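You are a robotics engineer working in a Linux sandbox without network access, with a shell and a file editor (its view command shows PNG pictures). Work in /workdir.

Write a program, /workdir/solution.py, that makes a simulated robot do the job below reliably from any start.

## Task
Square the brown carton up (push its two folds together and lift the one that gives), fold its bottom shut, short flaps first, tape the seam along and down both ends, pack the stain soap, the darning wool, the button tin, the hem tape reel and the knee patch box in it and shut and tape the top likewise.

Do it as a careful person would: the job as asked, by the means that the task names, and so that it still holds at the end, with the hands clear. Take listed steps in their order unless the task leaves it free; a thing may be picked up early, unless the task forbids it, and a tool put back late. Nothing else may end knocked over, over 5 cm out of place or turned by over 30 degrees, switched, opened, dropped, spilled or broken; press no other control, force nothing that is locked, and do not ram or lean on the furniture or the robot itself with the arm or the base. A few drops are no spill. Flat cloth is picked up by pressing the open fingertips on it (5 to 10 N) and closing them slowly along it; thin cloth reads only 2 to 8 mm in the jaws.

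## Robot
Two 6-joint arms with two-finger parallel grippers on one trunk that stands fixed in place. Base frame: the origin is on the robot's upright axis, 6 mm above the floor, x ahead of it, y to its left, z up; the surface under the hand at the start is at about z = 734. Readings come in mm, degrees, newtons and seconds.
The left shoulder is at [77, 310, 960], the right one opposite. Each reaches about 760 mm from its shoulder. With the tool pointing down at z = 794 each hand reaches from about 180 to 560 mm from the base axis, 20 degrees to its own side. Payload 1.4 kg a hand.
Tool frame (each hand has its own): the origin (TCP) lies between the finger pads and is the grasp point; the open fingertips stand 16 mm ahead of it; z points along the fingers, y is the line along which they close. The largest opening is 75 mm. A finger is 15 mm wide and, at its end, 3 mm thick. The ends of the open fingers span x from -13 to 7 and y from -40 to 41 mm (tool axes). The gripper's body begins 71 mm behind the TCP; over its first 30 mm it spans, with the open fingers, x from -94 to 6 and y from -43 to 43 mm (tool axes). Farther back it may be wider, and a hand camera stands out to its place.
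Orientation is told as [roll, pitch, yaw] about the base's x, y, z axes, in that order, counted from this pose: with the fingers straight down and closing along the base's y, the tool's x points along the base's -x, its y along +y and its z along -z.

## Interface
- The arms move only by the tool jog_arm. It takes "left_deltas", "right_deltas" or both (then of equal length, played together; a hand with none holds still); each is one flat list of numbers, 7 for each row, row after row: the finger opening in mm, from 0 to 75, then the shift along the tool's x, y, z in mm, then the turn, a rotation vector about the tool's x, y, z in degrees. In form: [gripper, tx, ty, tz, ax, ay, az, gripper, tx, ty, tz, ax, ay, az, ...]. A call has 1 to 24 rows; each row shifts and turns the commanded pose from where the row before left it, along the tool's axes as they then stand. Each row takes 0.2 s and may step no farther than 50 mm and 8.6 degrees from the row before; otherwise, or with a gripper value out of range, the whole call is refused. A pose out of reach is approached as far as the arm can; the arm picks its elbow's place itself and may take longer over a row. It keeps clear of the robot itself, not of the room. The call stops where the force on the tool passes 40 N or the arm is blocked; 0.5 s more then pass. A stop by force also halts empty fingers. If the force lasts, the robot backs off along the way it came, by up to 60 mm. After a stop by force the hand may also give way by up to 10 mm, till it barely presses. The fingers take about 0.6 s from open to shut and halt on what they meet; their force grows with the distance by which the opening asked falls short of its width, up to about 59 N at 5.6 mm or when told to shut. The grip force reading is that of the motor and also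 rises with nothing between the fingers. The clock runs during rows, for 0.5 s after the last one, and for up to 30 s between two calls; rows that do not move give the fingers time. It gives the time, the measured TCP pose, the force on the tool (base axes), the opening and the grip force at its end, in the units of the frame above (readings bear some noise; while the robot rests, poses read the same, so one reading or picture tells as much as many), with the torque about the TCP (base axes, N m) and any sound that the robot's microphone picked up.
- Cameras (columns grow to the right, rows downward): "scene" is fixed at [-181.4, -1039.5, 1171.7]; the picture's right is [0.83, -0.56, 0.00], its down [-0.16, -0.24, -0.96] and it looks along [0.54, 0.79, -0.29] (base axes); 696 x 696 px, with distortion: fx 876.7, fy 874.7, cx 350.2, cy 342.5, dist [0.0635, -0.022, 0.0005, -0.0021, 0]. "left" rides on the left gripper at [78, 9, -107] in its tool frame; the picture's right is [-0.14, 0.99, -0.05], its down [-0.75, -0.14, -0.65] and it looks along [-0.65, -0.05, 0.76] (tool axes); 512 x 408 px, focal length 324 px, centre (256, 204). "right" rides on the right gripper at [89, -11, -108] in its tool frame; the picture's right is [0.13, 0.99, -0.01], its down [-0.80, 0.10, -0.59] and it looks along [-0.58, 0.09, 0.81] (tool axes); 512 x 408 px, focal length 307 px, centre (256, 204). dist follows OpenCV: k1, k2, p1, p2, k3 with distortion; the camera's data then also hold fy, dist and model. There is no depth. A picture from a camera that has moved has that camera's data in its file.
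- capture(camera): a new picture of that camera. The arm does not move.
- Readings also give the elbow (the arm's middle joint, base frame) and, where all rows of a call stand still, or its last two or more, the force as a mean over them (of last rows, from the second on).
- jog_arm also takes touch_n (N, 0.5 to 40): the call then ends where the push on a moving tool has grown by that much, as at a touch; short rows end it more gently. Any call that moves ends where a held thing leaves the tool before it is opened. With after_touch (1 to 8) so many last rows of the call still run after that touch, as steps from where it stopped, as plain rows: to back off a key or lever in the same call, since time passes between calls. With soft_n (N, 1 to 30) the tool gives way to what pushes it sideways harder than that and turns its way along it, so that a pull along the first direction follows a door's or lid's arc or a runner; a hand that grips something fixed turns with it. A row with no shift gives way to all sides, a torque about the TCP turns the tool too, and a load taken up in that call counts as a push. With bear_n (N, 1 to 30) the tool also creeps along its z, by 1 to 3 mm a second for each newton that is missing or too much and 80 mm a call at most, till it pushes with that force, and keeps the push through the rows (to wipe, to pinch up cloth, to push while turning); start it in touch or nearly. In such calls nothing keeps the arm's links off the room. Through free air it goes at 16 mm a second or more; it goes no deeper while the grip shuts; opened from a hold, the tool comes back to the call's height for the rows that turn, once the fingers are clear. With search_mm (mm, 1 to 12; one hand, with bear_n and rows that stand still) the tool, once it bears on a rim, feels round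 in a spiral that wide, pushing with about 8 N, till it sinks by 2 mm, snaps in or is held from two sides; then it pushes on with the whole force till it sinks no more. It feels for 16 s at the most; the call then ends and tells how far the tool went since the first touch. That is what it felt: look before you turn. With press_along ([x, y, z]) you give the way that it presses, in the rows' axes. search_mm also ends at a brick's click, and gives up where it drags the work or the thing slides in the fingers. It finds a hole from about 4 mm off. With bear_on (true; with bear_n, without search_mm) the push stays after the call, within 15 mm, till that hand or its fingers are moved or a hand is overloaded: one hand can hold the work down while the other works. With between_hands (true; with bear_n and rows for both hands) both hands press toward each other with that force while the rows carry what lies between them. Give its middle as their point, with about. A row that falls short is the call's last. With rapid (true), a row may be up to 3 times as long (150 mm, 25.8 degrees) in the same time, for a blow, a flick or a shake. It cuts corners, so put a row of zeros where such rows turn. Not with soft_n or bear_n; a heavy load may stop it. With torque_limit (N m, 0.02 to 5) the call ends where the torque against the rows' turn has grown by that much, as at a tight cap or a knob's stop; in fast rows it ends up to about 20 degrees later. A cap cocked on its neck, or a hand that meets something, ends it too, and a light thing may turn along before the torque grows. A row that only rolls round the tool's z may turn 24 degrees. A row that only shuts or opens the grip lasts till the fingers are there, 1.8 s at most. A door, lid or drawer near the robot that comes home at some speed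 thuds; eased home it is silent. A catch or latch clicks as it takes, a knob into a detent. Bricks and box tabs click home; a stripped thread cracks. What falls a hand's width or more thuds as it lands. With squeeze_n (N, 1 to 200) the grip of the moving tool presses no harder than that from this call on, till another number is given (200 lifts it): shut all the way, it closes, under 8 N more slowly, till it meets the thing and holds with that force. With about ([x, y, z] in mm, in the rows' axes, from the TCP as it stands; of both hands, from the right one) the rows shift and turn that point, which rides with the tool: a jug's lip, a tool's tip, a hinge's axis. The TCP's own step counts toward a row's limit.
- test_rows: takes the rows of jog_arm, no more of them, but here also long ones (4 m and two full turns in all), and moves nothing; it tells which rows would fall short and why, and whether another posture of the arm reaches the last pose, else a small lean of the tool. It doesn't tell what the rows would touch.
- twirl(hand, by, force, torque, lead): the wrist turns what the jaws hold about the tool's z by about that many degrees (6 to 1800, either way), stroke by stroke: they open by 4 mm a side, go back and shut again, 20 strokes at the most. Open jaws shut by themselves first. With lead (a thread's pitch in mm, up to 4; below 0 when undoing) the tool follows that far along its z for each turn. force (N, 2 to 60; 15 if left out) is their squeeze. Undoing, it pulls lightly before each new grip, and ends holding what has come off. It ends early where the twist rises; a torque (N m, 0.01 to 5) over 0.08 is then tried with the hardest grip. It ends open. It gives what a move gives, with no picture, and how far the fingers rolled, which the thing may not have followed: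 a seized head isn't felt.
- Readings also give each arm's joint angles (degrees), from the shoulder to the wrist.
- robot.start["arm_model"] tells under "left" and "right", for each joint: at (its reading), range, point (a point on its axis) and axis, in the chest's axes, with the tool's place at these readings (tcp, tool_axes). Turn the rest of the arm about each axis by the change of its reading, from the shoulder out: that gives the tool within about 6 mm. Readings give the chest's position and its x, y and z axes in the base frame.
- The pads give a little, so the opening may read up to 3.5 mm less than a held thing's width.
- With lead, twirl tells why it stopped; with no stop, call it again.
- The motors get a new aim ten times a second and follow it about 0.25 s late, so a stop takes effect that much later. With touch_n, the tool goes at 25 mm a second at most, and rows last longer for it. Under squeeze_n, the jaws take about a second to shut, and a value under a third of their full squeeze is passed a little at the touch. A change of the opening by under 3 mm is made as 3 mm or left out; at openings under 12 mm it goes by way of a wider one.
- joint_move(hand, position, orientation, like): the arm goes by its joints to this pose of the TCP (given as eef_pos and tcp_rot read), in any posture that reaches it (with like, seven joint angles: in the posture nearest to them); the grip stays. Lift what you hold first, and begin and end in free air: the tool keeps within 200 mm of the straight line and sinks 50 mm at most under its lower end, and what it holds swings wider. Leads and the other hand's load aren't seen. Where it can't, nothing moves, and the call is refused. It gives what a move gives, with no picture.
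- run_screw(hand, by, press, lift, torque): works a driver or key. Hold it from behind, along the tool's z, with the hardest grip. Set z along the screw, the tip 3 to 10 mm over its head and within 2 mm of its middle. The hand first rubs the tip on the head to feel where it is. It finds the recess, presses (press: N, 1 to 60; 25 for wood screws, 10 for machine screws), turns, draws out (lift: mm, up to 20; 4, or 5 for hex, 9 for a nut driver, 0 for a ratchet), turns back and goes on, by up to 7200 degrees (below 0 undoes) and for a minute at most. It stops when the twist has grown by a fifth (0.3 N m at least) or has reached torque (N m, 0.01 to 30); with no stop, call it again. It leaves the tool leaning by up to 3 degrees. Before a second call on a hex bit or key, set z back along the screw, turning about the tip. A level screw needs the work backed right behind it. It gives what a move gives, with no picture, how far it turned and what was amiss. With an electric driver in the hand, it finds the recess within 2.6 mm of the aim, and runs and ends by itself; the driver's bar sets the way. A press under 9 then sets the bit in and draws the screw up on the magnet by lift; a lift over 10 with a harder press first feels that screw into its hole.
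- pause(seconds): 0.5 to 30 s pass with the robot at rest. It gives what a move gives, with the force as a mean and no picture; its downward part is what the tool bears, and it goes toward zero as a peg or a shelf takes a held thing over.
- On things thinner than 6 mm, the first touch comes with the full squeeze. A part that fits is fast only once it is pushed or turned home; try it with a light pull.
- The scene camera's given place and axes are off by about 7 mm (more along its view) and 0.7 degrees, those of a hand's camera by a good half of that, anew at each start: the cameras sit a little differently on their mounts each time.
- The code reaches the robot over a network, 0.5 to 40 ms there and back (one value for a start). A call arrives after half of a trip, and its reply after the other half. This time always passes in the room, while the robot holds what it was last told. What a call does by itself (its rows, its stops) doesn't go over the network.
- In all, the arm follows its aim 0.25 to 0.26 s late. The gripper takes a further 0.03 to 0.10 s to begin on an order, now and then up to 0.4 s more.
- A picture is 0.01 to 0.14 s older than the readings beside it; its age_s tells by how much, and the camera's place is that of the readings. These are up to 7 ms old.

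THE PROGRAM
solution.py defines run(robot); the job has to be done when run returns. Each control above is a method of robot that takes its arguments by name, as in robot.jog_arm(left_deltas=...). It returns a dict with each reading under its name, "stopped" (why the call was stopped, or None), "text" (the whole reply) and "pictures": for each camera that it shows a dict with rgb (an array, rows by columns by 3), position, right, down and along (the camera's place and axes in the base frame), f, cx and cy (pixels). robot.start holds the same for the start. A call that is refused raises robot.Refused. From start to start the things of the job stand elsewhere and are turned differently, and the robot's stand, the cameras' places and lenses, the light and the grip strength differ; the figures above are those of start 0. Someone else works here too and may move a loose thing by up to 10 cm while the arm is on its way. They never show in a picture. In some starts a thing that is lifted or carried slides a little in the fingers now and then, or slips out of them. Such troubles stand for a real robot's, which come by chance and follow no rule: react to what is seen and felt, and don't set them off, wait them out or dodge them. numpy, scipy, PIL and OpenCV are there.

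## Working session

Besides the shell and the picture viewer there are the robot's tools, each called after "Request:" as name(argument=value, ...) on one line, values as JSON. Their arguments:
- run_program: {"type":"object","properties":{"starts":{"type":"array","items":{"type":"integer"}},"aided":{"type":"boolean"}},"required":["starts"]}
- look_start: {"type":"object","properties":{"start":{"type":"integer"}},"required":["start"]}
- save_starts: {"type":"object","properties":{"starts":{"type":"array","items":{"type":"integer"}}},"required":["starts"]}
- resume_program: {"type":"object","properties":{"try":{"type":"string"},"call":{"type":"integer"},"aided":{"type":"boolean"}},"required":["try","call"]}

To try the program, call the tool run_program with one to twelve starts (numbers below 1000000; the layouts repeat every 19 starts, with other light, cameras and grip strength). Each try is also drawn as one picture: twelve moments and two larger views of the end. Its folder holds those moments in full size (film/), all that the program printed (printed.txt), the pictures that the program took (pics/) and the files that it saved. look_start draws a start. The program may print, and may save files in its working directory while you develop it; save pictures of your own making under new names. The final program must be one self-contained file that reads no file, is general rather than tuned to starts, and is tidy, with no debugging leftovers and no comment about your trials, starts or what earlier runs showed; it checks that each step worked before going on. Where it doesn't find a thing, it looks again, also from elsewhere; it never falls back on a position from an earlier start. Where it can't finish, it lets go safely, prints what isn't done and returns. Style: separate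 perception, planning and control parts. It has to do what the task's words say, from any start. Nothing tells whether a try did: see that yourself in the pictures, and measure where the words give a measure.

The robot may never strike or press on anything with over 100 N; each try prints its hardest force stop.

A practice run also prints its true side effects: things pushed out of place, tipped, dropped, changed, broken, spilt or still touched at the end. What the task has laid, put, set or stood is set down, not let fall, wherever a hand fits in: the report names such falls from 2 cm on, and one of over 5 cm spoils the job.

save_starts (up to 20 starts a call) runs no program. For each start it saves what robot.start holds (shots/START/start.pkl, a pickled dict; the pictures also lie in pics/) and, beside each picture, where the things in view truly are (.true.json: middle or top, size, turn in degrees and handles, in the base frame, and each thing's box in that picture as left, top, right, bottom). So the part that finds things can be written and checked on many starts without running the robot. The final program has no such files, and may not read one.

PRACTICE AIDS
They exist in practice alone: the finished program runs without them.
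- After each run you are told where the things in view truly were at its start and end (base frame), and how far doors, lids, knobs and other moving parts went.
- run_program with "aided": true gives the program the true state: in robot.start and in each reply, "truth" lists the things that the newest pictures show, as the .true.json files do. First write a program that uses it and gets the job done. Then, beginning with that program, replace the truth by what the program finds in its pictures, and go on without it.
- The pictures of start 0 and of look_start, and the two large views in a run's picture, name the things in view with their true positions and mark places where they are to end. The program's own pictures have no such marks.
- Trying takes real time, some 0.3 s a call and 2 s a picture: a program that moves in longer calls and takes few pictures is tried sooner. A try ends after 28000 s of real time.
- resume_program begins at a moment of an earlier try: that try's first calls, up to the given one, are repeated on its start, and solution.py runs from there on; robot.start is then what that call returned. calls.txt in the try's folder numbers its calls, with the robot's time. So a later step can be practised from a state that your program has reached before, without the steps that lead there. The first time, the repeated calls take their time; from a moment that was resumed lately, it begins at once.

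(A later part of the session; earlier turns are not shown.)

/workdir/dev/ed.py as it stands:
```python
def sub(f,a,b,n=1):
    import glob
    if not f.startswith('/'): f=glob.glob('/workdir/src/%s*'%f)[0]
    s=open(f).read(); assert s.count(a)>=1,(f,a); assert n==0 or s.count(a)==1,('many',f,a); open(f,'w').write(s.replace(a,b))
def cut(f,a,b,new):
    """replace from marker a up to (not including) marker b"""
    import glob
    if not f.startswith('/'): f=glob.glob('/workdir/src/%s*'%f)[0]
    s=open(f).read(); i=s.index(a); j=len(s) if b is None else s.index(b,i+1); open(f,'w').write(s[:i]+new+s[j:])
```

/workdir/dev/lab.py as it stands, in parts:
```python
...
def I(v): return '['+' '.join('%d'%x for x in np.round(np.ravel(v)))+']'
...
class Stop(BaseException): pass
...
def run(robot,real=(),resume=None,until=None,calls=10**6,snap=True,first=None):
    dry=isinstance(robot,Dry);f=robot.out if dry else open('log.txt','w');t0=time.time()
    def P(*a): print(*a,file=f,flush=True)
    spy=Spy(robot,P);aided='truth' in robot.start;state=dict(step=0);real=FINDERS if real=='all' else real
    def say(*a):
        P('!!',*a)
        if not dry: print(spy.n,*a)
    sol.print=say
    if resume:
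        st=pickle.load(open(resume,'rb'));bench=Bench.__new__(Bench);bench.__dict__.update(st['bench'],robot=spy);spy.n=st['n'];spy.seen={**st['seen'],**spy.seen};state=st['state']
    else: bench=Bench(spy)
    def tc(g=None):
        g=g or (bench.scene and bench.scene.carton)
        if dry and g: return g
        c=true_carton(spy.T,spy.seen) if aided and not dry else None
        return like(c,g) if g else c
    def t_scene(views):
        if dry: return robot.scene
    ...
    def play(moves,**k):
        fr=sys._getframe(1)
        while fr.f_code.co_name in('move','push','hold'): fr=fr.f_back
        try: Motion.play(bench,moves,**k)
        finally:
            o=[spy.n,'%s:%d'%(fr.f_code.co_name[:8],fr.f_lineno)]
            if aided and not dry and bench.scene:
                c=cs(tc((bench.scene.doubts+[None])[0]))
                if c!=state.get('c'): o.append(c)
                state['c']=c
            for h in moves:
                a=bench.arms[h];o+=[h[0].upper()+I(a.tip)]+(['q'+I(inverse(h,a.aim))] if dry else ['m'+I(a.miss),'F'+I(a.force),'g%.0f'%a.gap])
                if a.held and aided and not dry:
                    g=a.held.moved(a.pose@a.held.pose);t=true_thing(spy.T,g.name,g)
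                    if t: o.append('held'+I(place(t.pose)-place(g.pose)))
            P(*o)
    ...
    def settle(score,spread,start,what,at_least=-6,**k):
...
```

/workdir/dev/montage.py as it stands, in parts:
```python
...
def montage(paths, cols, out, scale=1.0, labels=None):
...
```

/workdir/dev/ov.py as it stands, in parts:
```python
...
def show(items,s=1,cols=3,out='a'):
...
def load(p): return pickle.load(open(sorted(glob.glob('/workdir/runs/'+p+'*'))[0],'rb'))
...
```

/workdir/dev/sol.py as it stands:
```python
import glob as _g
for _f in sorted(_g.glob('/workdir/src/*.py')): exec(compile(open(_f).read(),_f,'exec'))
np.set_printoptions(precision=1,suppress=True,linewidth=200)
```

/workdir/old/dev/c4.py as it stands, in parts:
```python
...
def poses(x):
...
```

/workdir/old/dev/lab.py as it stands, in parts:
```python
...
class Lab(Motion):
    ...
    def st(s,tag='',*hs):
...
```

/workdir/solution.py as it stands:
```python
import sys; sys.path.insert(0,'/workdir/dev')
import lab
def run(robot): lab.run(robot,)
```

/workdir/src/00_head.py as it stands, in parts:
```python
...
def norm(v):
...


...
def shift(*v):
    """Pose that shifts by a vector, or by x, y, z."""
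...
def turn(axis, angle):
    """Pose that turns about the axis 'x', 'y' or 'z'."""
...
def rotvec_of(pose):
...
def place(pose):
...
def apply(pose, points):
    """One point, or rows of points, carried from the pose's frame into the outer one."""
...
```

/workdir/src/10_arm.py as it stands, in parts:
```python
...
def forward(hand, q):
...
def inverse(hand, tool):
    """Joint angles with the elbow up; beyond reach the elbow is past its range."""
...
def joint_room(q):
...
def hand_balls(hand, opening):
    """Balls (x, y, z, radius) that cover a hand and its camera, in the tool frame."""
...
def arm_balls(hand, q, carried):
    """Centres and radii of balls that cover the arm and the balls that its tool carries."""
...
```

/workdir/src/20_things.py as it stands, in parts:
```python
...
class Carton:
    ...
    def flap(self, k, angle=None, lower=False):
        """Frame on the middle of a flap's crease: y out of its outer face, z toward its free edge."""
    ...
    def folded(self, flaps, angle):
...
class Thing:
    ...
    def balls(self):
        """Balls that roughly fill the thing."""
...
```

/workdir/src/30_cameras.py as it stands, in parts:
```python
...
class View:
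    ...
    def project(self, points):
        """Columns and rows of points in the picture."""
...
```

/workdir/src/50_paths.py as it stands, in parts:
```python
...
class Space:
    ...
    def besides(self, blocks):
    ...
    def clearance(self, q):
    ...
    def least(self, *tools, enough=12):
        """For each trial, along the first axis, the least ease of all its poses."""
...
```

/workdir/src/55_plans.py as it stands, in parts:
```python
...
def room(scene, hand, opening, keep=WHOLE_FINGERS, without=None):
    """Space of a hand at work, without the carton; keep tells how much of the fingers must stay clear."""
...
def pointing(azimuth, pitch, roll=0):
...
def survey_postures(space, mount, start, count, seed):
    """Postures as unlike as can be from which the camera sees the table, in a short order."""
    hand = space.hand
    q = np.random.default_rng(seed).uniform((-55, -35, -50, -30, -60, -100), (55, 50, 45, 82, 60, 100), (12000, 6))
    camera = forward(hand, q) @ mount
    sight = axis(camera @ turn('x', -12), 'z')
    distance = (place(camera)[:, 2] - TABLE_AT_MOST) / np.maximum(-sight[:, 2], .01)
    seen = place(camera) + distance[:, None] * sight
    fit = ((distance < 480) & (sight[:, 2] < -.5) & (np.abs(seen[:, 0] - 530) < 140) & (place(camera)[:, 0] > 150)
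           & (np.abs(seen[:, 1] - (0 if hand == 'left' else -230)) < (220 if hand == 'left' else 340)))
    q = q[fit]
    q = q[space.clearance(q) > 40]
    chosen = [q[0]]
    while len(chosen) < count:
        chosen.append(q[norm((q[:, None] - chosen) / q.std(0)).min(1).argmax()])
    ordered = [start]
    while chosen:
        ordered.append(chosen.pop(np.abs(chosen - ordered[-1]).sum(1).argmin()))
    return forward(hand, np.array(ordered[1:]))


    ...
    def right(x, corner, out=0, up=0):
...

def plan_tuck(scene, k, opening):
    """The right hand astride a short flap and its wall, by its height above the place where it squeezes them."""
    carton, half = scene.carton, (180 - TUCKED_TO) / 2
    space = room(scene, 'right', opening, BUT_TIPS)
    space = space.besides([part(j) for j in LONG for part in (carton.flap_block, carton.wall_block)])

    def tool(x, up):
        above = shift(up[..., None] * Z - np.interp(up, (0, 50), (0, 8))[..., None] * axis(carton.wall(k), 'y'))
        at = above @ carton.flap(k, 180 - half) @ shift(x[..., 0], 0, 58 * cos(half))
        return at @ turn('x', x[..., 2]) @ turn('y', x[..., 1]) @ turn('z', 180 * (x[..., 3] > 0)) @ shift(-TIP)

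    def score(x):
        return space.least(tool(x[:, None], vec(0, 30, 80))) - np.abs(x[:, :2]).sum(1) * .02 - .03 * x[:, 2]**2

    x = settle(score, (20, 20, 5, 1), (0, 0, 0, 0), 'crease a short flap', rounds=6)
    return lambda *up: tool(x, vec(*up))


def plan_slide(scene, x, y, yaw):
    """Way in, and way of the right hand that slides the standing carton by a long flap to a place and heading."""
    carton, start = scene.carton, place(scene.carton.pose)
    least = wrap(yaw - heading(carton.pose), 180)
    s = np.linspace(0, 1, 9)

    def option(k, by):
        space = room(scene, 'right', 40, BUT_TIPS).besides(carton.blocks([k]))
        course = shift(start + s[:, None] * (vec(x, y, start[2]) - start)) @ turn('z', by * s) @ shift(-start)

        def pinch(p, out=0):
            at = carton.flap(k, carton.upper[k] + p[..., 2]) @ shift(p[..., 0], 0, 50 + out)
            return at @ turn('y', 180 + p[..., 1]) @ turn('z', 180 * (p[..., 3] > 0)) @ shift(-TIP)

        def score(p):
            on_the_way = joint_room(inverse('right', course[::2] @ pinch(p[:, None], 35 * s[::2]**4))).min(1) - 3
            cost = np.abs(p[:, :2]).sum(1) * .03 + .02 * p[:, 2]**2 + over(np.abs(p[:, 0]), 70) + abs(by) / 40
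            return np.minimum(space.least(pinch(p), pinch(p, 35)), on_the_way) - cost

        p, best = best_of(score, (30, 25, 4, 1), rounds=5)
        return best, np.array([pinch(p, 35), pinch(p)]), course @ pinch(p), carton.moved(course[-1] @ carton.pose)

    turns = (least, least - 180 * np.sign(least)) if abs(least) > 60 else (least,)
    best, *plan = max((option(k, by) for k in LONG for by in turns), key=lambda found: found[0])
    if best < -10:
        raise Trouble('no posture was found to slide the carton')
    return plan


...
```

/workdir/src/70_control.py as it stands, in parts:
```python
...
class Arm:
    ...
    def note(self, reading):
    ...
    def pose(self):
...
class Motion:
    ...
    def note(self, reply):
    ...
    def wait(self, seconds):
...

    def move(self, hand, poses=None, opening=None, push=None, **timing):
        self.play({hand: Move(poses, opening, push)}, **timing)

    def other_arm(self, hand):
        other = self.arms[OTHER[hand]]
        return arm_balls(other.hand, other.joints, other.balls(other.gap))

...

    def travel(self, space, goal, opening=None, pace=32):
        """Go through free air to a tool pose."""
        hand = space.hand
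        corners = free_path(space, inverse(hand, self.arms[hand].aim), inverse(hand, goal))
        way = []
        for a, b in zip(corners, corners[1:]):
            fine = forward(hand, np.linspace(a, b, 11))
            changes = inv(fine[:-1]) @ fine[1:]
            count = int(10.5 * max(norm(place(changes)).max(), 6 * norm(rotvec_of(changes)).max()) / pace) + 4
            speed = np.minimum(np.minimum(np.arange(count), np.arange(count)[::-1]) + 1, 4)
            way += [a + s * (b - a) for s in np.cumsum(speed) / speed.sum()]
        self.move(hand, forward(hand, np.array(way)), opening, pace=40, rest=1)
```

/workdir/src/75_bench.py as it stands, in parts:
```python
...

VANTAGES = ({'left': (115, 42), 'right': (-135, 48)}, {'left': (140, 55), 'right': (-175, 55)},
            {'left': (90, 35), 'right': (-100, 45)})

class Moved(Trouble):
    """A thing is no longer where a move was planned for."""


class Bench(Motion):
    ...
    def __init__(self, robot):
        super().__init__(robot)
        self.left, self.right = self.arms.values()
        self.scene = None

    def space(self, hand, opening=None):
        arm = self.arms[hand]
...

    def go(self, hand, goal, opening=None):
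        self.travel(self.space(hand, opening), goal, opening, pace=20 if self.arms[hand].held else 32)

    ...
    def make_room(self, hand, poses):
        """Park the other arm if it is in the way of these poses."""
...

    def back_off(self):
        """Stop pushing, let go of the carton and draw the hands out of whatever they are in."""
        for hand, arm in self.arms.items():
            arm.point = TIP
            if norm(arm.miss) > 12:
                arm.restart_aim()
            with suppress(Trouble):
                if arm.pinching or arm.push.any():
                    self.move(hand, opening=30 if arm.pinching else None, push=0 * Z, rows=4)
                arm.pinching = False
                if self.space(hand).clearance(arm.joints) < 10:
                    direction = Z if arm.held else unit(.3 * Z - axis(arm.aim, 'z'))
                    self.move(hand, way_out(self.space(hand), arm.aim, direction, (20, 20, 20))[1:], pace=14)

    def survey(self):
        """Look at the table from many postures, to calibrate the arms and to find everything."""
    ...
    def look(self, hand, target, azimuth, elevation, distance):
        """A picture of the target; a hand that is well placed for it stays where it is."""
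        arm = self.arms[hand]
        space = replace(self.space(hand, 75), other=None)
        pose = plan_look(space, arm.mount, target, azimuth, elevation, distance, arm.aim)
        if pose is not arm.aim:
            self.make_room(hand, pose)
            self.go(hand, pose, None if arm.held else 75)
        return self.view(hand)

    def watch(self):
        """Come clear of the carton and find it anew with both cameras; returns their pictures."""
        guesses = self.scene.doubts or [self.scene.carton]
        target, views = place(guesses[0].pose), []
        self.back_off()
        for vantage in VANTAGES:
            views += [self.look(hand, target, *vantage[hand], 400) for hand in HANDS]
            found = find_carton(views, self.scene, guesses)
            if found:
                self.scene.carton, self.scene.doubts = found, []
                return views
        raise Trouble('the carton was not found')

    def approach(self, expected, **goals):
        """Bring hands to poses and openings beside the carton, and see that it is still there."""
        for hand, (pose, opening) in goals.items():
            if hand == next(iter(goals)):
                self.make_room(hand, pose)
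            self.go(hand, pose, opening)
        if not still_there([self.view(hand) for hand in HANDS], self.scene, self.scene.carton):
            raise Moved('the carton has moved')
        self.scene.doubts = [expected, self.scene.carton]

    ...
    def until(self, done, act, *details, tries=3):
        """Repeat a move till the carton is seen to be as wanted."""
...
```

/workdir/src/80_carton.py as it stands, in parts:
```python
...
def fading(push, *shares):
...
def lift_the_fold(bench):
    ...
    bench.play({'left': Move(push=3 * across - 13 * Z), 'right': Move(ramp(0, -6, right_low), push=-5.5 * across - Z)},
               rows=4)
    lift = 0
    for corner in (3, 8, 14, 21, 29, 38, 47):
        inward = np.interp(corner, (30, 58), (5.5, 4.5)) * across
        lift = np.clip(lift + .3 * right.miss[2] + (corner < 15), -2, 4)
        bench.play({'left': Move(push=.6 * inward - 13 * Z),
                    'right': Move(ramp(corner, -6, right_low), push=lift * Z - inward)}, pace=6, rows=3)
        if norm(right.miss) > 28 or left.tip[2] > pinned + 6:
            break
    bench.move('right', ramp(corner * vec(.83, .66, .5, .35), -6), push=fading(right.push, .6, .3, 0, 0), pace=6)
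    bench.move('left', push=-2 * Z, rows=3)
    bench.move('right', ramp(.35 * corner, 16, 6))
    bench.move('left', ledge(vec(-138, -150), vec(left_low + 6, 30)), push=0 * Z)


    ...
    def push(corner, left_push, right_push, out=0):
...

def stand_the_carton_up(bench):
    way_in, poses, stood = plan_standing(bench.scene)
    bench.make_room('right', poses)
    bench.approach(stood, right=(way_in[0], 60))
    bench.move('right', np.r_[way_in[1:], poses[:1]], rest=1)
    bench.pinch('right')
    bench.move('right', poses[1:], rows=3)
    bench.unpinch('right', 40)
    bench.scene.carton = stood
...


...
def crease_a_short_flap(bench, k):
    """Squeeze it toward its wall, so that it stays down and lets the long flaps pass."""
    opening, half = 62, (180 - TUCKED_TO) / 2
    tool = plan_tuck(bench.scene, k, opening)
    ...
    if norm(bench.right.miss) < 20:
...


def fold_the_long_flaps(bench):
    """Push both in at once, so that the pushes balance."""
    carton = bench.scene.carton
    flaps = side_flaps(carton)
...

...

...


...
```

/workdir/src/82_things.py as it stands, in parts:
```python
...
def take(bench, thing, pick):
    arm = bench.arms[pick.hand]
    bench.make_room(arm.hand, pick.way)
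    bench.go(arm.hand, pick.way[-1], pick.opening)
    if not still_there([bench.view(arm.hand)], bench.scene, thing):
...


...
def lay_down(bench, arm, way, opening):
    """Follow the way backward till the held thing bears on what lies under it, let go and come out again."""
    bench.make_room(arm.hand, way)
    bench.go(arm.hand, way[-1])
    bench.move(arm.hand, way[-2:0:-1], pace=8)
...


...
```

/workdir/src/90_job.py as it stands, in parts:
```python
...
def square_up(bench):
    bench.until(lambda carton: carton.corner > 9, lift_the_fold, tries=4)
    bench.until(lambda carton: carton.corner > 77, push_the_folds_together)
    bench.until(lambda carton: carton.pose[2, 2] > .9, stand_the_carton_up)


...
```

View /workdir/view/a.png

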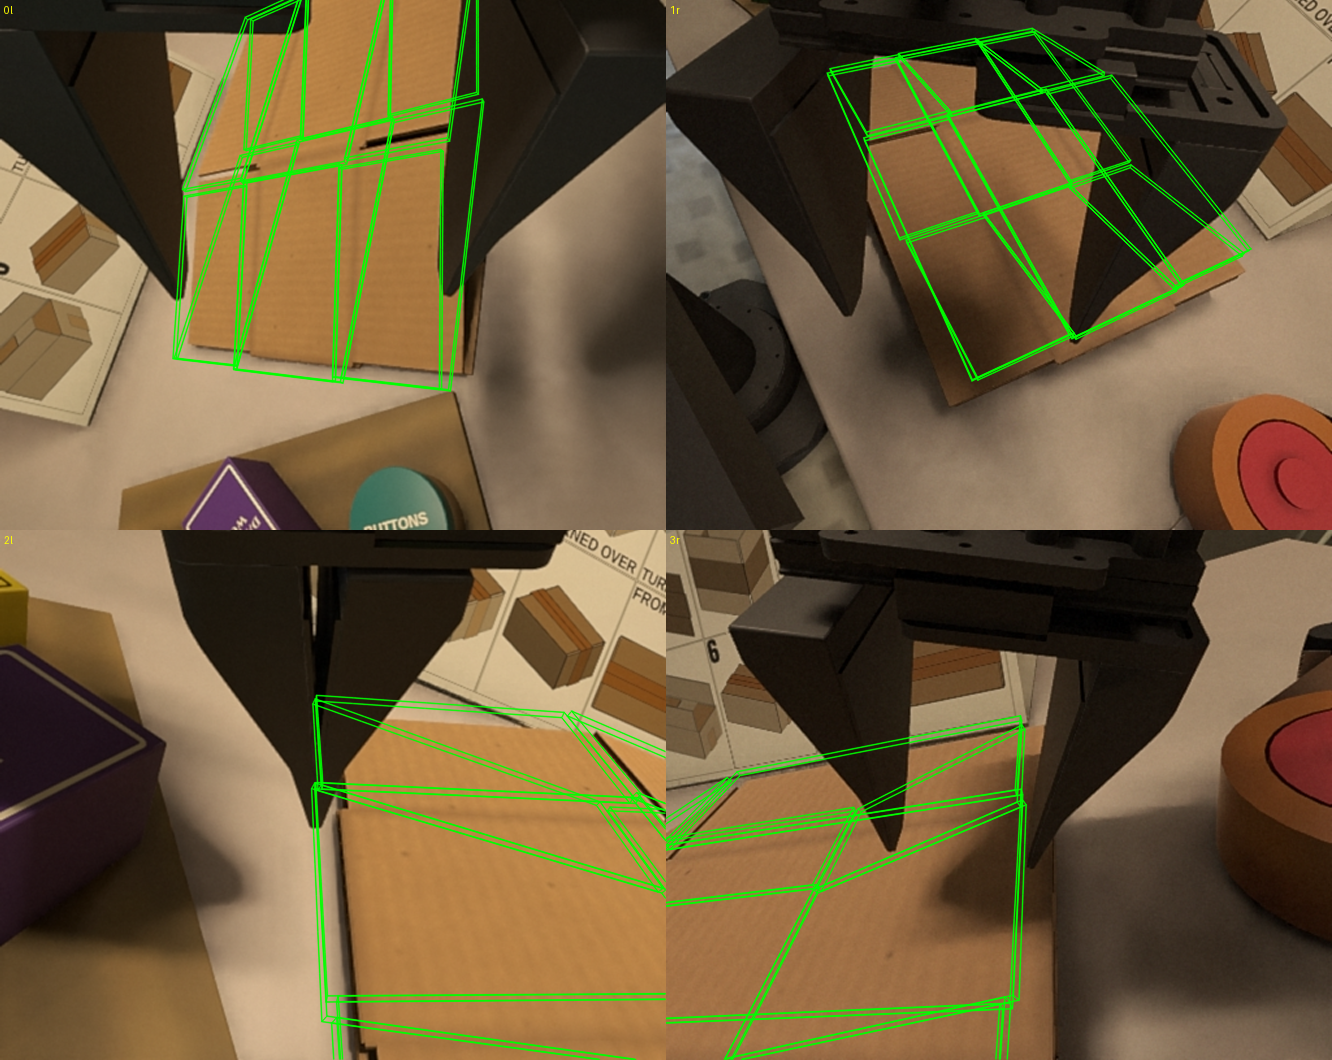

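```bash
cd /workdir; for d in runs/049_* runs/050_*; do echo $d; grep "^cal" $d/log.txt | sed 's/array//g; s/ //g'; done; cat > /tmp/a.py <<'E'
from ov import *
a,t=load('050_start3/d_0059_find_scene')
V=a[0];show([(V[i],t) for i in (0,2,4,7,9,12,14,16,19,21,24,27)],.75,4)
E
dev/py /tmp/a.py; ls runs/050_start3/pics | head -5; cat runs/050_start3/pics/$(ls runs/050_start3/pics | grep json | sed -n 8p) | cut -c1-600
```

```text
runs/049_start0
cal{'left':([1.7,0.5,-0.2,2.3,-1.5,2.,-1.7,3.,3.5,0.,0.1,0.1]),'right':([0.5,0.5,-0.6,-0.1,2.2,2.,-3.6,-3.4,1.4,0.2,0.4,0.5])}
runs/049_start1
cal{'left':([-0.5,0.6,-0.9,-2.3,-0.3,0.9,-4.5,-1.3,8.9,0.3,0.1,0.2]),'right':([-1.1,0.4,-0.3,-1.2,1.1,-0.3,4.4,-0.4,-2.,-0.3,-0.3,-0.2])}
runs/049_start2
cal{'left':([0.1,0.3,-0.9,1.9,0.1,-1.2,0.7,2.1,-0.3,0.4,-0.1,-0.2]),'right':([0.4,-0.2,-0.1,1.3,-0.6,-2.,1.5,-0.5,-4.,-0.4,0.3,0.1])}
runs/050_start3
cal{'left':([-0.9,-0.,-0.5,1.6,-0.4,1.1,-9.,1.,2.3,0.1,-0.,-0.]),'right':([-0.3,0.4,-0.6,4.3,-2.7,2.5,1.,-1.1,-1.5,0.1,-0.2,0.])}
runs/050_start4
cal{'left':([0.5,-0.4,-0.7,3.2,0.6,4.,2.4,1.9,-3.1,-0.3,-0.1,0.]),'right':([0.5,-0.1,-0.9,1.5,1.1,2.5,3.7,-3.7,-3.2,0.7,-0.2,0.])}
runs/050_start5
cal{'left':([0.6,0.5,0.1,0.4,-1.,-3.7,-3.,1.2,8.3,-0.5,0.2,-0.]),'right':([-0.5,0.7,-0.,0.7,1.4,0.2,-0.6,-1.8,0.,-0.3,0.1,0.1])}
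runs/050_start7
cal{'left':([0.7,0.2,-0.4,-0.5,-1.5,0.1,5.3,2.7,-1.2,0.2,0.5,0.3]),'right':([-0.,0.3,-0.3,-0.9,0.7,-1.9,5.8,-1.9,0.2,0.6,0.,-0.])}
000_left.json
000_left.png
000_right.json
000_right.png
000_scene.json
{"position": [428.4, 391.1, 1146.0], "right": [0.9748, 0.0671, 0.2126], "down": [0.0178, -0.974, 0.2258], "along": [0.2223, -0.2164, -0.9507], "f": 368.9, "cx": 256.0, "cy": 204.0, "age_s": 0.096}
```

View /workdir/view/a.png

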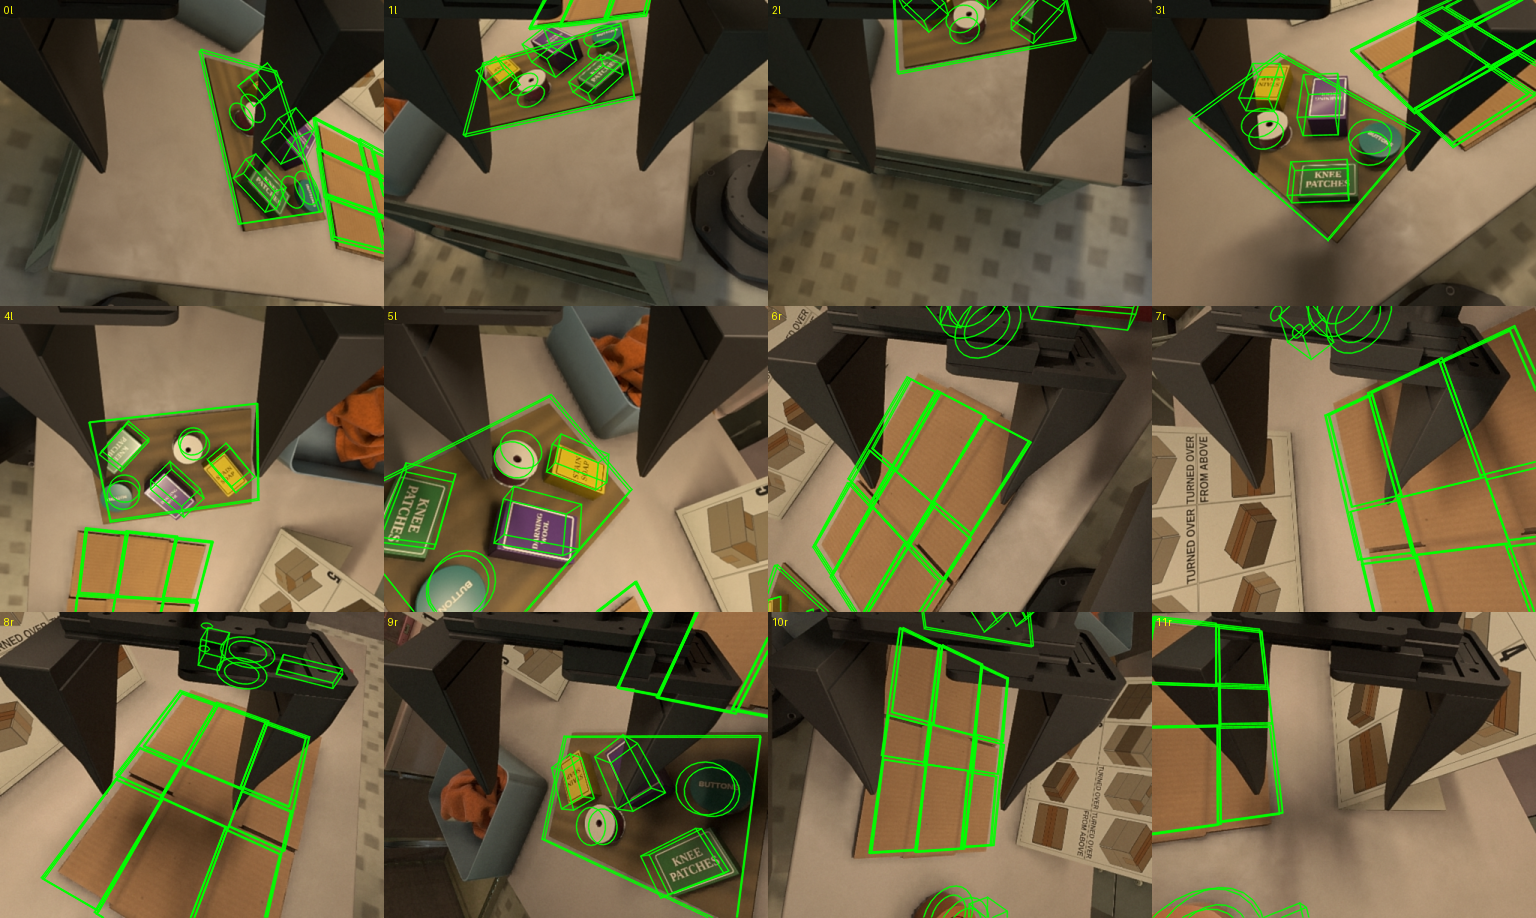

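```bash
cd /workdir; cat > /tmp/a.py <<'E'
from ov import *
ims=[];lab_=[]
for r in ['049_start0','049_start1','049_start2','050_start3','050_start4','050_start5','050_start7']:
    a,t=load(r+'/d_*_find_scene')
    for h in HANDS:
        V=[v for v in a[0] if v.hand==h];m=np.percentile([v.rgb for v in V],75,axis=0).astype(np.uint8);v=V[3]
        for s in(-1,1):
            P=apply(forward(h,v.joints),np.array([(-6,s*38.5,16),(-1,s*38.5,16),(-6,s*38.5,11)]));p=v.project(P);c=np.int32(p[0].round())
            im=cv2.resize(m[c[1]-16:c[1]+17,c[0]-16:c[0]+17],None,fx=5,fy=5,interpolation=cv2.INTER_CUBIC)
            for q,col in zip(p,((0,255,0),(255,0,0),(0,100,255))): cv2.circle(im,tuple(int(z) for z in(q-c+16.5)*5),2,col,-1)
            ims.append(Image.fromarray(im[::-1,::-1]));lab_.append(r[-1]+h[0])
montage(ims,8,'view/a.png',1,lab_)
E
dev/py /tmp/a.py; sed -n 1,40p old/dev/c9.py | cut -c1-200
```

```text
import c4
from c4 import *
for o in O: o['t']=o['g']-np.radians(o['lag'])*[80,80,80,10,10,10]
W=V(.2,.2,.2,.05,.05,.05)
def poses(x,C0=V(0,.03,.02,.35,.25,.3),B0=V(.18,.15,.15,.06,.18,0)):
    X=x.reshape(2,-1);P=[];C=[]
    for o in O:
        y=X[int(o['h']=='right')];p,R=fk(o['h'],o['q']+y[:6]+C0*o['t']+B0*np.tanh(o['t']/W));P.append(p+R@(o['M'][0]+y[6:9]));C.append(R@rv2m(y[9:12])@o['M'][1])
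    return np.array(P),np.array(C)
c4.poses=poses;c4.SD=np.r_[[1.5]*6,[3]*3,[.3]*3]
x0=solve(np.zeros(24),[30,20,15,10,7,5,4,3,3,2,2,2,1,1]);np.save('/workdir/dev/cal7.npy',x0)
```

View /workdir/view/a.png

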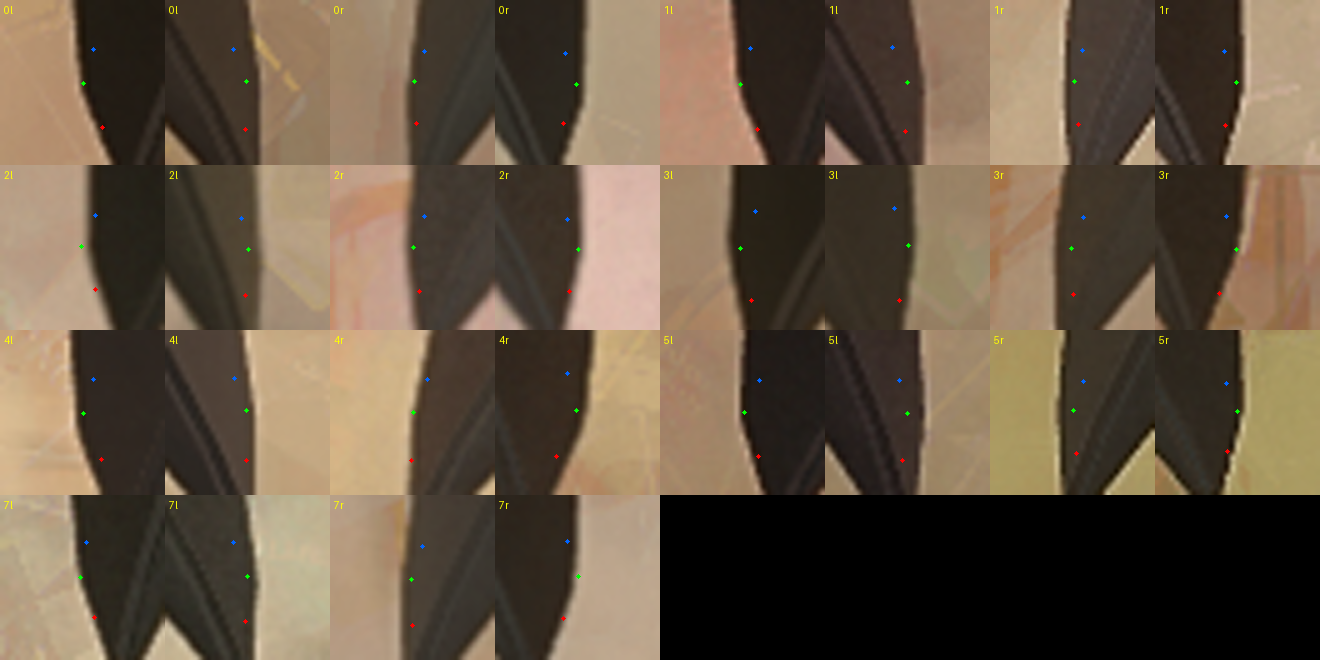

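```bash
cd /workdir
cat > /tmp/e.py <<'E'
from ed import *
cut('75','    def go(self','    def back_off','''    def make_room(self, hand, poses, margin):
        """Park the other arm if it is idle and in the way of these poses."""
        other = self.arms[OTHER[hand]]
        space, q = replace(self.space(hand), floor=0, blocks=[]), inverse(hand, poses)
        in_the_way = np.any(space.clearance(q) < np.minimum(replace(space, other=None).clearance(q), margin))
        if in_the_way and other.hand not in self.at_work and not other.push.any():
            self.park(other.hand)

    def move(self, hand, poses=None, opening=None, push=None, **timing):
        if poses is not None:
            self.make_room(hand, poses, 10)
        self.play({hand: Move(poses, opening, push)}, **timing)

    def go(self, hand, goal, opening=None):
        self.make_room(hand, goal, 25)
        self.travel(self.space(hand, opening), goal, opening)

    def park(self, hand):
        self.travel(self.space(hand), forward(hand, PARKED[hand]))

''')
sub('75',"        self.scene = None\n","        self.scene = None\n        self.at_work = ()\n")
sub('75',"whatever they are in.\"\"\"\n","whatever they are in.\"\"\"\n        self.at_work = HANDS\n")
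sub('75',"pace=14)\n","pace=14)\n        self.at_work = ()\n")
sub('75',"            self.make_room(hand, pose)\n            self.go(hand, pose, None","            self.go(hand, pose, None")
sub('75',"""            if hand == next(iter(goals)):
                self.make_room(hand, pose)
            self.go(hand, pose, opening)
""","""            self.go(hand, pose, opening)
            self.at_work += (hand,)
""")
cut('75','VANTAGES =','\n\nclass Moved',"""VANTAGES = ({'left': (115, 40, 500), 'right': (-135, 48, 420)}, {'left': (140, 55, 420), 'right': (-175, 55, 420)},
            {'left': (90, 35, 420), 'right': (-100, 45, 420)})
""")
sub('75',"*vantage[hand], 400)","*vantage[hand])")
cut('70','    def move(self','    def other_arm','')
sub('70',"    def travel(self, space, goal, opening=None, pace=32):","    def travel(self, space, goal, opening=None):")
sub('70',"        hand = space.hand\n","        hand = space.hand\n        pace = 20 if self.arms[hand].held else 32\n")
sub('70',"self.move(hand, forward(hand, np.array(way)), opening, pace=40, rest=1)","self.play({hand: Move(forward(hand, np.array(way)), opening)}, pace=40, rest=1)")
sub('80',"    bench.make_room('right', poses)\n","",0)
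sub('82',"    bench.make_room(arm.hand, pick.way)\n","")
sub('82',"    bench.make_room(arm.hand, way)\n","")
sub('80',"""pinned + 6:
            break
""","""pinned + 6:
            break
    bench.wait(3)
""")
sub('80',"""> 24:
            break
""","""> 24:
            break
    bench.wait(8)
""")
cut('55','def plan_tuck','def plan_slide','''def tuck_gap(angle):
    return np.interp(angle, (100, 135, TUCKED_TO), (75, 62, 38))


def plan_tuck(scene, k):
    """The right hand astride a short flap and its wall, one fingertip on the flap, by the flap's angle."""
    carton = scene.carton
    space = room(scene, 'right', 68, BUT_TIPS)
    space = space.besides([part(j) for j in LONG for part in (carton.flap_block, carton.wall_block)])

    def tool(x, angle, off=0):
        axes = carton.flap(k, 90 + TUCKED_TO / 2 + x[..., 2])
        at = place(carton.flap(k, angle) @ shift(x[..., 0], BOARD / 2, 60)) + vec(0, 0, off)
        return (shift(at - place(axes)) @ axes @ shift(0, -tuck_gap(angle) / 2, 0)
                @ turn('y', x[..., 1]) @ turn('z', 180 * (x[..., 3] > 0)) @ shift(-TIP))

    def score(x):
        ease = space.least(tool(x[:, None], vec(80, 110, 135), vec(20, 0, 0)))
        return ease - np.abs(x[:, :2]).sum(1) * .02 - .03 * x[:, 2]**2

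    x = settle(score, (20, 20, 5, 1), (0, 0, 0, 0), 'crease a short flap', rounds=6)
    return lambda *where: tool(x, *where)


''')
cut('80','    opening, half = 62','\n\ndef fold_the_long','''    carton, tool = bench.scene.carton, plan_tuck(bench.scene, k)
    angles = np.linspace(carton.upper[k], 135, 4)
    bench.approach(carton.folded([k], 90), right=(tool(angles[0], 25), 75))
    bench.move('right', tool(angles), tuck_gap(angles), fading(-Z, 0, 2, 3, 3.5), pace=6, rest=1)
    if norm(bench.right.miss) < 20:
        bench.move('right', opening=tuck_gap(TUCKED_TO), push=-2.5 * Z, rows=4)
        bench.wait(5)
        bench.move('right', opening=tuck_gap(135), rows=2)
    angles = vec(115, 95, 85)
    bench.move('right', tool(angles, vec(0, 0, 30)), tuck_gap(angles), fading(-Z, 1, 0, 0), pace=8)
''')
cut('90',"    bench.until(lambda carton: carton.corner > 9","    bench.until(lambda carton: carton.pose[2, 2] > .9","    bench.until(lambda carton: carton.corner > 77, open_the_carton, tries=7)\n")
sub('80',"def stand_the_carton_up",'''def open_the_carton(bench):
    act = lift_the_fold if bench.scene.carton.corner < 12 else push_the_folds_together
    act(bench)


def stand_the_carton_up''')
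L='/workdir/dev/lab.py'
sub(L,"    if resume:\n","""    if not dry and robot.start['time']>1:
        def far(p):
            A=pickle.load(open(p,'rb'))['bench']['arms'];return sum(norm(place(A[h].read_pose)-robot.start[h+'_eef_pos']) for h in HANDS)
        resume=min(glob.glob('/workdir/runs/%s*/s_*.pkl'%(resume or '')),key=far);P('resumed',resume,far(resume))
""")
E
dev/py /tmp/e.py; cat > dev/use <<'E'
#!/bin/bash
# dev/use "until='3step', real='all'"   (resume state is found by the hands' places)
printf "import sys; sys.path.insert(0,'/workdir/dev')\nimport lab\ndef run(robot): lab.run(robot,%s)\n" "$1" > /workdir/solution.py
E
grep -n "'time'" dev/lab.py | cut -c1-120; sed -n 138,143p runs/050_start7/calls.txt | cut -c1-100; grep -n "def mark" -A6 old/dev/lab.py | cut -c1-200; dev/py dev/lab.py 7 4
```

```text
47:            ex=[l for l in r['text'].split('\n') if l and not l.startswith(('time','left_','right_','chest','left joi
61:    if not dry and robot.start['time']>1:
99:        P('MARK',spy.n,tag,'sim %.0f real %.0f'%(spy.r.get('time',0),time.time()-t0))
133:    sol.Bench=Bench;P('END',spy.n,'sim %.0f real %.0f cpu %.0f'%(spy.r.get('time',0),time.time()-t0,time.process_tim
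159:        r=s.r;r.update(text='',stopped=None,pictures={});r['time']+=.5+.2*max(len(k.get(h+'_deltas',[])) for h in HA
138 270.9 s jog_arm
139 274.0 s jog_arm
140 274.0 s capture
141 279.6 s jog_arm
142 280.4 s jog_arm
143 280.4 s capture
33:    def mark(s,name):
34-        s.wait(.5)
35-        if s.dry: return
36-        pickle.dump(dict(arms={h:a.__dict__ for h,a in s.arms.items()},n=s.spy.n,v=s.v,seen=s.spy.seen,r={k:v for k,v in s.spy.r.items() if k!='pictures'}),open('/workdir/dev/states/%s.pkl'%name,'w
37-        s.P('MARK',name,os.path.basename(os.getcwd()),s.spy.n)
38-    def cap(s,*cs):
39-        for c in cs: s.spy.capture(camera=c)
7 END 740 sim 1495 real 26 cpu 26 26s ['The carton is packed and sealed.']
4 END 753 sim 1531 real 27 cpu 53 27s ['The carton is packed and sealed.']
```

```bash
cd /workdir; cat > /tmp/e.py <<'E'
from ed import *
L='/workdir/dev/lab.py'
sub(L,"robot.start['time']>1","robot.start.get('time',9)>1")
sub(L,"sum(norm(place(A[h].read_pose)-robot.start[h+'_eef_pos']) for h in HANDS)","sum(norm(place(A[h].read_pose)-S[h+'_eef_pos']) if h+'_eef_pos' in S else norm(place(A[h].read_pose@A[h].told_mount)-S['pictures'][h]['position']) if h in S['pictures'] else 0 for h in HANDS)")
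sub(L,"        def far(p):\n","        S=robot.start\n        def far(p):\n")
sub(L,"bench.__dict__.update(st['bench'],robot=spy)","bench.__dict__.update(st['bench'],robot=spy,at_work=())")
sub(L,"in('move','push','hold')","in('move','push','hold','travel')")
E
dev/py /tmp/e.py; dev/use "until='4step',calls=480"
```

```text
(no output)
```

Request:
resume_program(try="050_start7", call=140, aided=true)

```text
start 7: the program ran to its end; ended at 467 s after 95 calls; force stops 0; side effects: parcel right is still touched; parcel right bottom is still touched; parcel front bottom is still touched; picture: runs/051_start7/film.png
truly, at the start (base frame, mm): brown carton middle [497.0, -123.0, 749.0], turned -88.0 degrees; stain soap middle [374.0, 167.0, 768.0], turned 13.0 degrees; brown carton inside top [452.0, -125.0, 826.0], turned -88.0 degrees; darning wool middle [472.0, 114.0, 774.0], turned 96.0 degrees; button tin middle [396.0, 86.0, 767.0], turned 166.0 degrees; hem tape reel middle [459.0, 180.0, 768.0], turned -138.0 degrees; knee patch box middle [573.0, 154.0, 765.0], turned 73.0 degrees; brown carton left bottom flap middle [411.0, -91.0, 756.0], turned to 0.0 degrees (shut 90.0, open 0.0); brown carton front bottom flap middle [408.0, -126.0, 749.0], turned to 0.0 degrees (shut 90.0, open 0.0); brown carton left wall middle [495.0, -88.0, 756.0], turned to 2.0 degrees (shut 90.0, open 0.0); brown carton back bottom flap middle [413.0, -276.0, 759.0], turned to 0.0 degrees (shut 90.0, open 0.0); brown carton right bottom flap middle [418.0, -311.0, 752.0], turned to -0.0 degrees (shut 90.0, open 0.0); brown carton back wall middle [502.0, -273.0, 759.0], turned to 178.0 degrees (shut 90.0, open 0.0); brown carton left top flap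 middle [580.0, -85.0, 756.0], turned to 0.0 degrees (shut 90.0, open 0.0); brown carton front top flap middle [585.0, -120.0, 749.0], turned to 0.0 degrees (shut 90.0, open 0.0); brown carton right wall middle [503.0, -308.0, 752.0], turned to 2.0 degrees (shut 90.0, open 0.0)
truly, at the end (base frame, mm): brown carton middle [155.0, -422.0, 1126.0], turned 11.0 degrees; stain soap middle [374.0, 167.0, 768.0], turned 13.0 degrees; brown carton inside top [170.0, -337.0, 1105.0], turned 11.0 degrees; darning wool middle [472.0, 114.0, 774.0], turned 96.0 degrees; button tin middle [396.0, 86.0, 767.0], turned 166.0 degrees; hem tape reel middle [459.0, 180.0, 768.0], turned -138.0 degrees; knee patch box middle [573.0, 154.0, 765.0], turned 73.0 degrees; brown carton right bottom flap middle [223.0, -342.0, 1163.0], turned to 119.6 degrees (shut 90.0, open 0.0); brown carton right wall middle [259.0, -357.0, 1181.0], turned to 91.7 degrees (shut 90.0, open 0.0); brown carton right top flap middle [311.0, -418.0, 1153.0], turned to 0.0 degrees (shut 90.0, open 0.0); brown carton front bottom flap middle [100.0, -359.0, 1155.0], turned to -1.0 degrees (shut 90.0, open 0.0); brown carton front top flap middle [211.0, -485.0, 1097.0], turned to 1.1 degrees (shut 90.0, open 0.0); brown carton back wall middle [238.0, -317.0, 1051.0], turned to 88.3 degrees (shut 90.0, open 0.0); brown carton back bottom flap middle [184.0, -253.0, 1079.0], turned to -1.2 degrees (shut 90.0, open 0.0); brown carton left bottom flap middle [124.0, -339.0, 1044.0], turned to 81.9 degrees (shut 90.0, open 0.0); brown carton back top flap middle [293.0, -381.0, 1022.0], turned to 0.8 degrees (shut 90.0, open 0.0)
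truly, parts that move: brown carton left bottom flap turns from 90 (shut) to 0 (open) degrees: 0 at the start, 0 to 138.1 on the way, 81.9 at the end; brown carton front bottom flap turns from 90 (shut) to 0 (open) degrees: 0 at the start, -1.1 to 0.5 on the way, -1 at the end; brown carton left wall turns from 90 (shut) to 0 (open) degrees: 2 at the start, 2 to 135 on the way, 87.4 at the end; brown carton back bottom flap turns from 90 (shut) to 0 (open) degrees: 0 at the start, -8.7 to 9.6 on the way, -1.2 at the end; brown carton right bottom flap turns from 90 (shut) to 0 (open) degrees: -0 at the start, -0.1 to 135.9 on the way, 119.6 at the end; brown carton back wall turns from 90 (shut) to 0 (open) degrees: 178 at the start, 45 to 178 on the way, 88.3 at the end; brown carton left top flap turns from 90 (shut) to 0 (open) degrees: 0 at the start, 0 to 0 on the way, 0 at the end; brown carton front top flap turns from 90 (shut) to 0 (open) degrees: 0 at the start, 0 to 3.7 on the way, 1.1 at the end
201 Setback: a move was cut short (out of reach).
220 Setback: the right arm has no clear way.
228 Setback: no posture was found to slide the carton.
232 Not done: fold the bottom shut, tape the bottom, turn the carton over, pack the goods, fold the top shut, tape the top (no posture was found to look).
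```

```bash
cd /workdir; dev/sum 051; dev/seg 051 7 194 220 200
```

```text
== /workdir/runs/051_start7
140 step; 140 fold_a_short_flap;  -> C[417 -190 874] y-83 t0 sq87 u[81 -2 0 0]
169 fold_a_short_flap;  -> C[411 -193 874] y-84 t0 sq87 u[81 -1 83 0]
196 crease_a_short_flap;   # 201 ['right hand out of reach, approached as far as the arm can: row 15 (row 15: the arm would meet the ot; !! Setback: a move was cut short (out of reach).;   # 202 ['right hand out of reach, approached as far as the arm can: row 1 (row 1: the arm would meet the othe;  -> C[417 -181 874] y-87 t0 sq87 u[81 -1 83 0]
206 crease_a_short_flap;  -> C[252 -283 978] y-28 t60 sq93 u[127 -1 82 0]
218 slide_the_carton; !! Setback: the right arm has no clear way.;   # 227 ['the right upper arm leant on something, up to 6 N'];  -> C[181 -397 1065] y3 t65 sq87 u[126 -1 82 0]
228 slide_the_carton; !! Setback: no posture was found to slide the carton.;   # 229 ['the right upper arm leant on something, up to 9 N']; !! Not done: fold the bottom shut, tape the bottom, turn the carton over, pack the goods, fold the top shut, t; END 235 sim 467 real 243 cpu 11; 
195 go:43 R[286 -337 1058] m[-1 2 -1] F[-6 5 6] g75
196 == find_carton C[411 -193 874] y-84 t0 sq87 u[81 -1 83 0]
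MARK 196 crease_a_short_flap sim 378 real 124
198 go:43 R[403 -108 945] m[-2 3 -1] F[0 1 2] g75
200 == still_there True
  # 201 ['right hand out of reach, approached as far as the arm can: row 15 (row 15: the arm would meet the other arm; short by 3.0 mm and 0.0 degrees)']
201 crease_a:145 C[410 -189 874] y-84 t0 sq87 u[81 -1 128 0] R[398 -100 869] m[0 0 0] F[0 0 0] g62
!! Setback: a move was cut short (out of reach).
  # 202 ['right hand out of reach, approached as far as the arm can: row 1 (row 1: the arm would meet the other arm; short by 9.0 mm and 6.0 degrees)']
202 back_off:61 R[398 -100 869] m[0 0 0] F[0 0 0] g62
205 go:43 C[417 -181 874] y-87 t0 sq87 u[81 -1 83 0] R[285 -340 1038] m[2 -7 16] F[4 -6 -4] g75
206 == find_carton C[417 -181 874] y-87 t0 sq87 u[81 -1 83 0]
MARK 206 crease_a_short_flap sim 398 real 145
208 go:43 C[417 -181 874] y-88 t0 sq87 u[81 -1 83 0] R[417 -264 924] m[5 -6 23] F[-3 -4 13] g75
210 == still_there True
211 crease_a:145 C[417 -185 874] y-88 t0 sq87 u[136 -1 83 0] R[412 -269 846] m[11 -10 25] F[-3 -4 9] g61
212 crease_a:151 C[424 -186 942] y-88 t2 sq87 u[124 -1 83 0] R[419 -262 922] m[4 -7 26] F[-3 -3 11] g73
213 back_off:57 C[419 -180 937] y-89 t1 sq87 u[124 -1 83 0] R[412 -256 916] m[6 -6 6] F[-1 -2 5] g73
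214 back_off:61 C[411 -193 973] y-88 t2 sq87 u[124 -1 83 0] R[406 -271 953] m[3 -3 27] F[-3 -3 14] g73
217 go:43 C[252 -283 978] y-28 t60 sq93 u[127 -1 82 0] R[290 -322 1040] m[-2 -13 18] F[3 -6 -3] g73
218 == find_carton C[252 -283 978] y-28 t60 sq93 u[127 -1 82 0]
MARK 218 slide_the_carton sim 422 real 176
220 park:46 L[313 322 1069] m[2 0 0] F[0 0 0] g75
!! Setback: the right arm has no clear way.
```

```bash
cd /workdir; cat > /tmp/a.py <<'E'
from ov import *
st=load('051_start7/s_0196');A=st['bench']['arms'];sc=st['bench']['scene'];L=A['left']
tool=plan_tuck(sc,2);o=arm_balls('left',L.joints,L.balls(75));print(I(L.tip),I(L.joints))
for a,off in((83,25),(100,0),(118,0),(135,0)):
    q=inverse('right',tool(a,off));c,r=arm_balls('right',q,hand_balls('right',70));D=norm(c[:,None]-o[0])-r[:,None]-o[1];i,j=np.unravel_index(D.argmin(),D.shape);print(a,I(q),D.min(),i-len(r),j-len(r),I(c[i]),I(o[0][j]))
E
dev/py /tmp/a.py; grep -h "would meet the other" -B3 runs/050_start[45]/log.txt | cut -c1-200 | head -12; grep -rn "joint_move" old/dev/*.py | head -3 | cut -c1-200
```

```text
[328 72 1072] [-66 5 3 65 49 36]
83 [37 29 -17 73 -22 31] 56.21403455552917 -5 -24 [330 -97 1196] [276 -21 1143]
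100 [37 30 -8 63 -22 31] 44.37393338591646 -5 -24 [330 -96 1163] [276 -21 1143]
118 [37 31 -6 60 -22 31] 40.7185626384846 -5 -24 [331 -94 1150] [276 -21 1143]
135 [38 32 -5 58 -22 32] 35.70907132275313 -5 -24 [332 -87 1139] [276 -21 1143]
144 == still_there True
145 fold_a_s:119 R[404 -299 963] m[5 -1 1] F[1 0 -1] g40
146 pinch:105 C[414 -195 859] y-85 t0 sq85 u[1 0 0 1] R[405 -299 960] m[3 -1 3] F[0 0 1] g3
  # 147 ['right hand out of reach, approached as far as the arm can: row 23 (row 23: the arm would meet the other arm; short by 4.0 mm and 1.0 degrees)']
--
154 == still_there True
155 fold_a_s:119 R[402 -267 937] m[7 -11 24] F[-1 -1 5] g40
156 pinch:105 C[416 -174 859] y-84 t0 sq82 u[16 -1 0 1] R[405 -268 938] m[3 -10 23] F[-2 -1 6] g3
  # 157 ['right hand out of reach, approached as far as the arm can: row 12 (row 12: the arm would meet the other arm; short by 4.0 mm and 2.0 degrees)']
157 fold_a_s:122 C[416 -170 859] y-84 t0 sq82 u[37 -3 0 1] R[406 -250 931] m[0 0 0] F[0 0 0] g3
!! Setback: a move was cut short (out of reach).
158 back_off:47 C[416 -168 859] y-84 t0 sq83 u[31 -2 0 1] R[403 -244 925] m[2 -6 6] F[1 -2 -1] g30
```

```bash
cd /workdir; cat > dev/x1.py <<'E'
import re,pickle
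def wig(tag):
    a=b.right;q=inverse('right',a.aim);L=[]
    for s in(1,-1):
        b.play({'right':Move(forward('right',np.array([q+4*s,q])))},rest=2);L.append(a.lag)
    P(tag,np.mean(L,0).round(2).tolist())
b.go('right',forward('right',vec(0,0,0,60,0,0)));wig('before')
a=b.right;T=a.read_pose
r=spy.joint_move(hand='right',position=list(spy.r['right_eef_pos']),orientation=list(spy.r['right_tcp_rot']));P(r['text'][-300:],r['time']);b.note(r);a.command=T;a.aim=a.pose;P('lag',a.lag);wig('after')
b.go('left',forward('left',vec(0,0,0,60,0,0)))
rng=np.random.default_rng(0);out=[]
while len(out)<160:
    c=vec(rng.uniform(330,480),rng.uniform(-200,50),rng.uniform(850,1080))
    R=shift(c)@pointing(rng.uniform(-10,90),rng.uniform(20,110),rng.uniform(0,360))
    Lp=shift(c+rng.normal(size=3)*70+(0,60,0))@pointing(rng.uniform(-90,-10),rng.uniform(20,100),rng.uniform(0,360))
    Rs=shift(0,np.arange(-250,100,5.),0)@R;ql=inverse('left',Lp);qr=inverse('right',Rs)
    if joint_room(ql)<8: continue
    o=arm_balls('left',ql,hand_balls('left',75));cc,rr=arm_balls('right',qr,hand_balls('right',75));D=(norm(cc[:,:,None]-o[0])-rr[:,None]-o[1]).min((1,2))
    if D.min()>0 or D[0]<70: continue
    e=np.argmax(D<0);s=e-19
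    if s<0 or joint_room(qr[s:e]).min()<8: continue
    def rows(h,q0,Ts):
        a=b.arms[h];Ts=[a.command,*forward(h,np.linspace(inverse(h,a.command),q0,6)[1:-1]),*Ts]
        return [float(x) for A,B in zip(Ts,Ts[1:]) for x in(75,*place(inv(A)@B),*rotvec_of(inv(A)@B))]
    try: t=spy.rb.test_rows(left_deltas=rows('left',ql,[Lp]*20),right_deltas=rows('right',qr[s],Rs[s:e+1]))['text']
    except Exception as ex: t=str(ex)
    out.append((ql,qr[s:e+1],D[s:e+1],t))
pickle.dump(out,open('meet.pkl','wb'));P(out[0][3]);raise Stop
E
dev/use "first=open('/workdir/dev/x1.py').read()"
```

```text
(no output)
```

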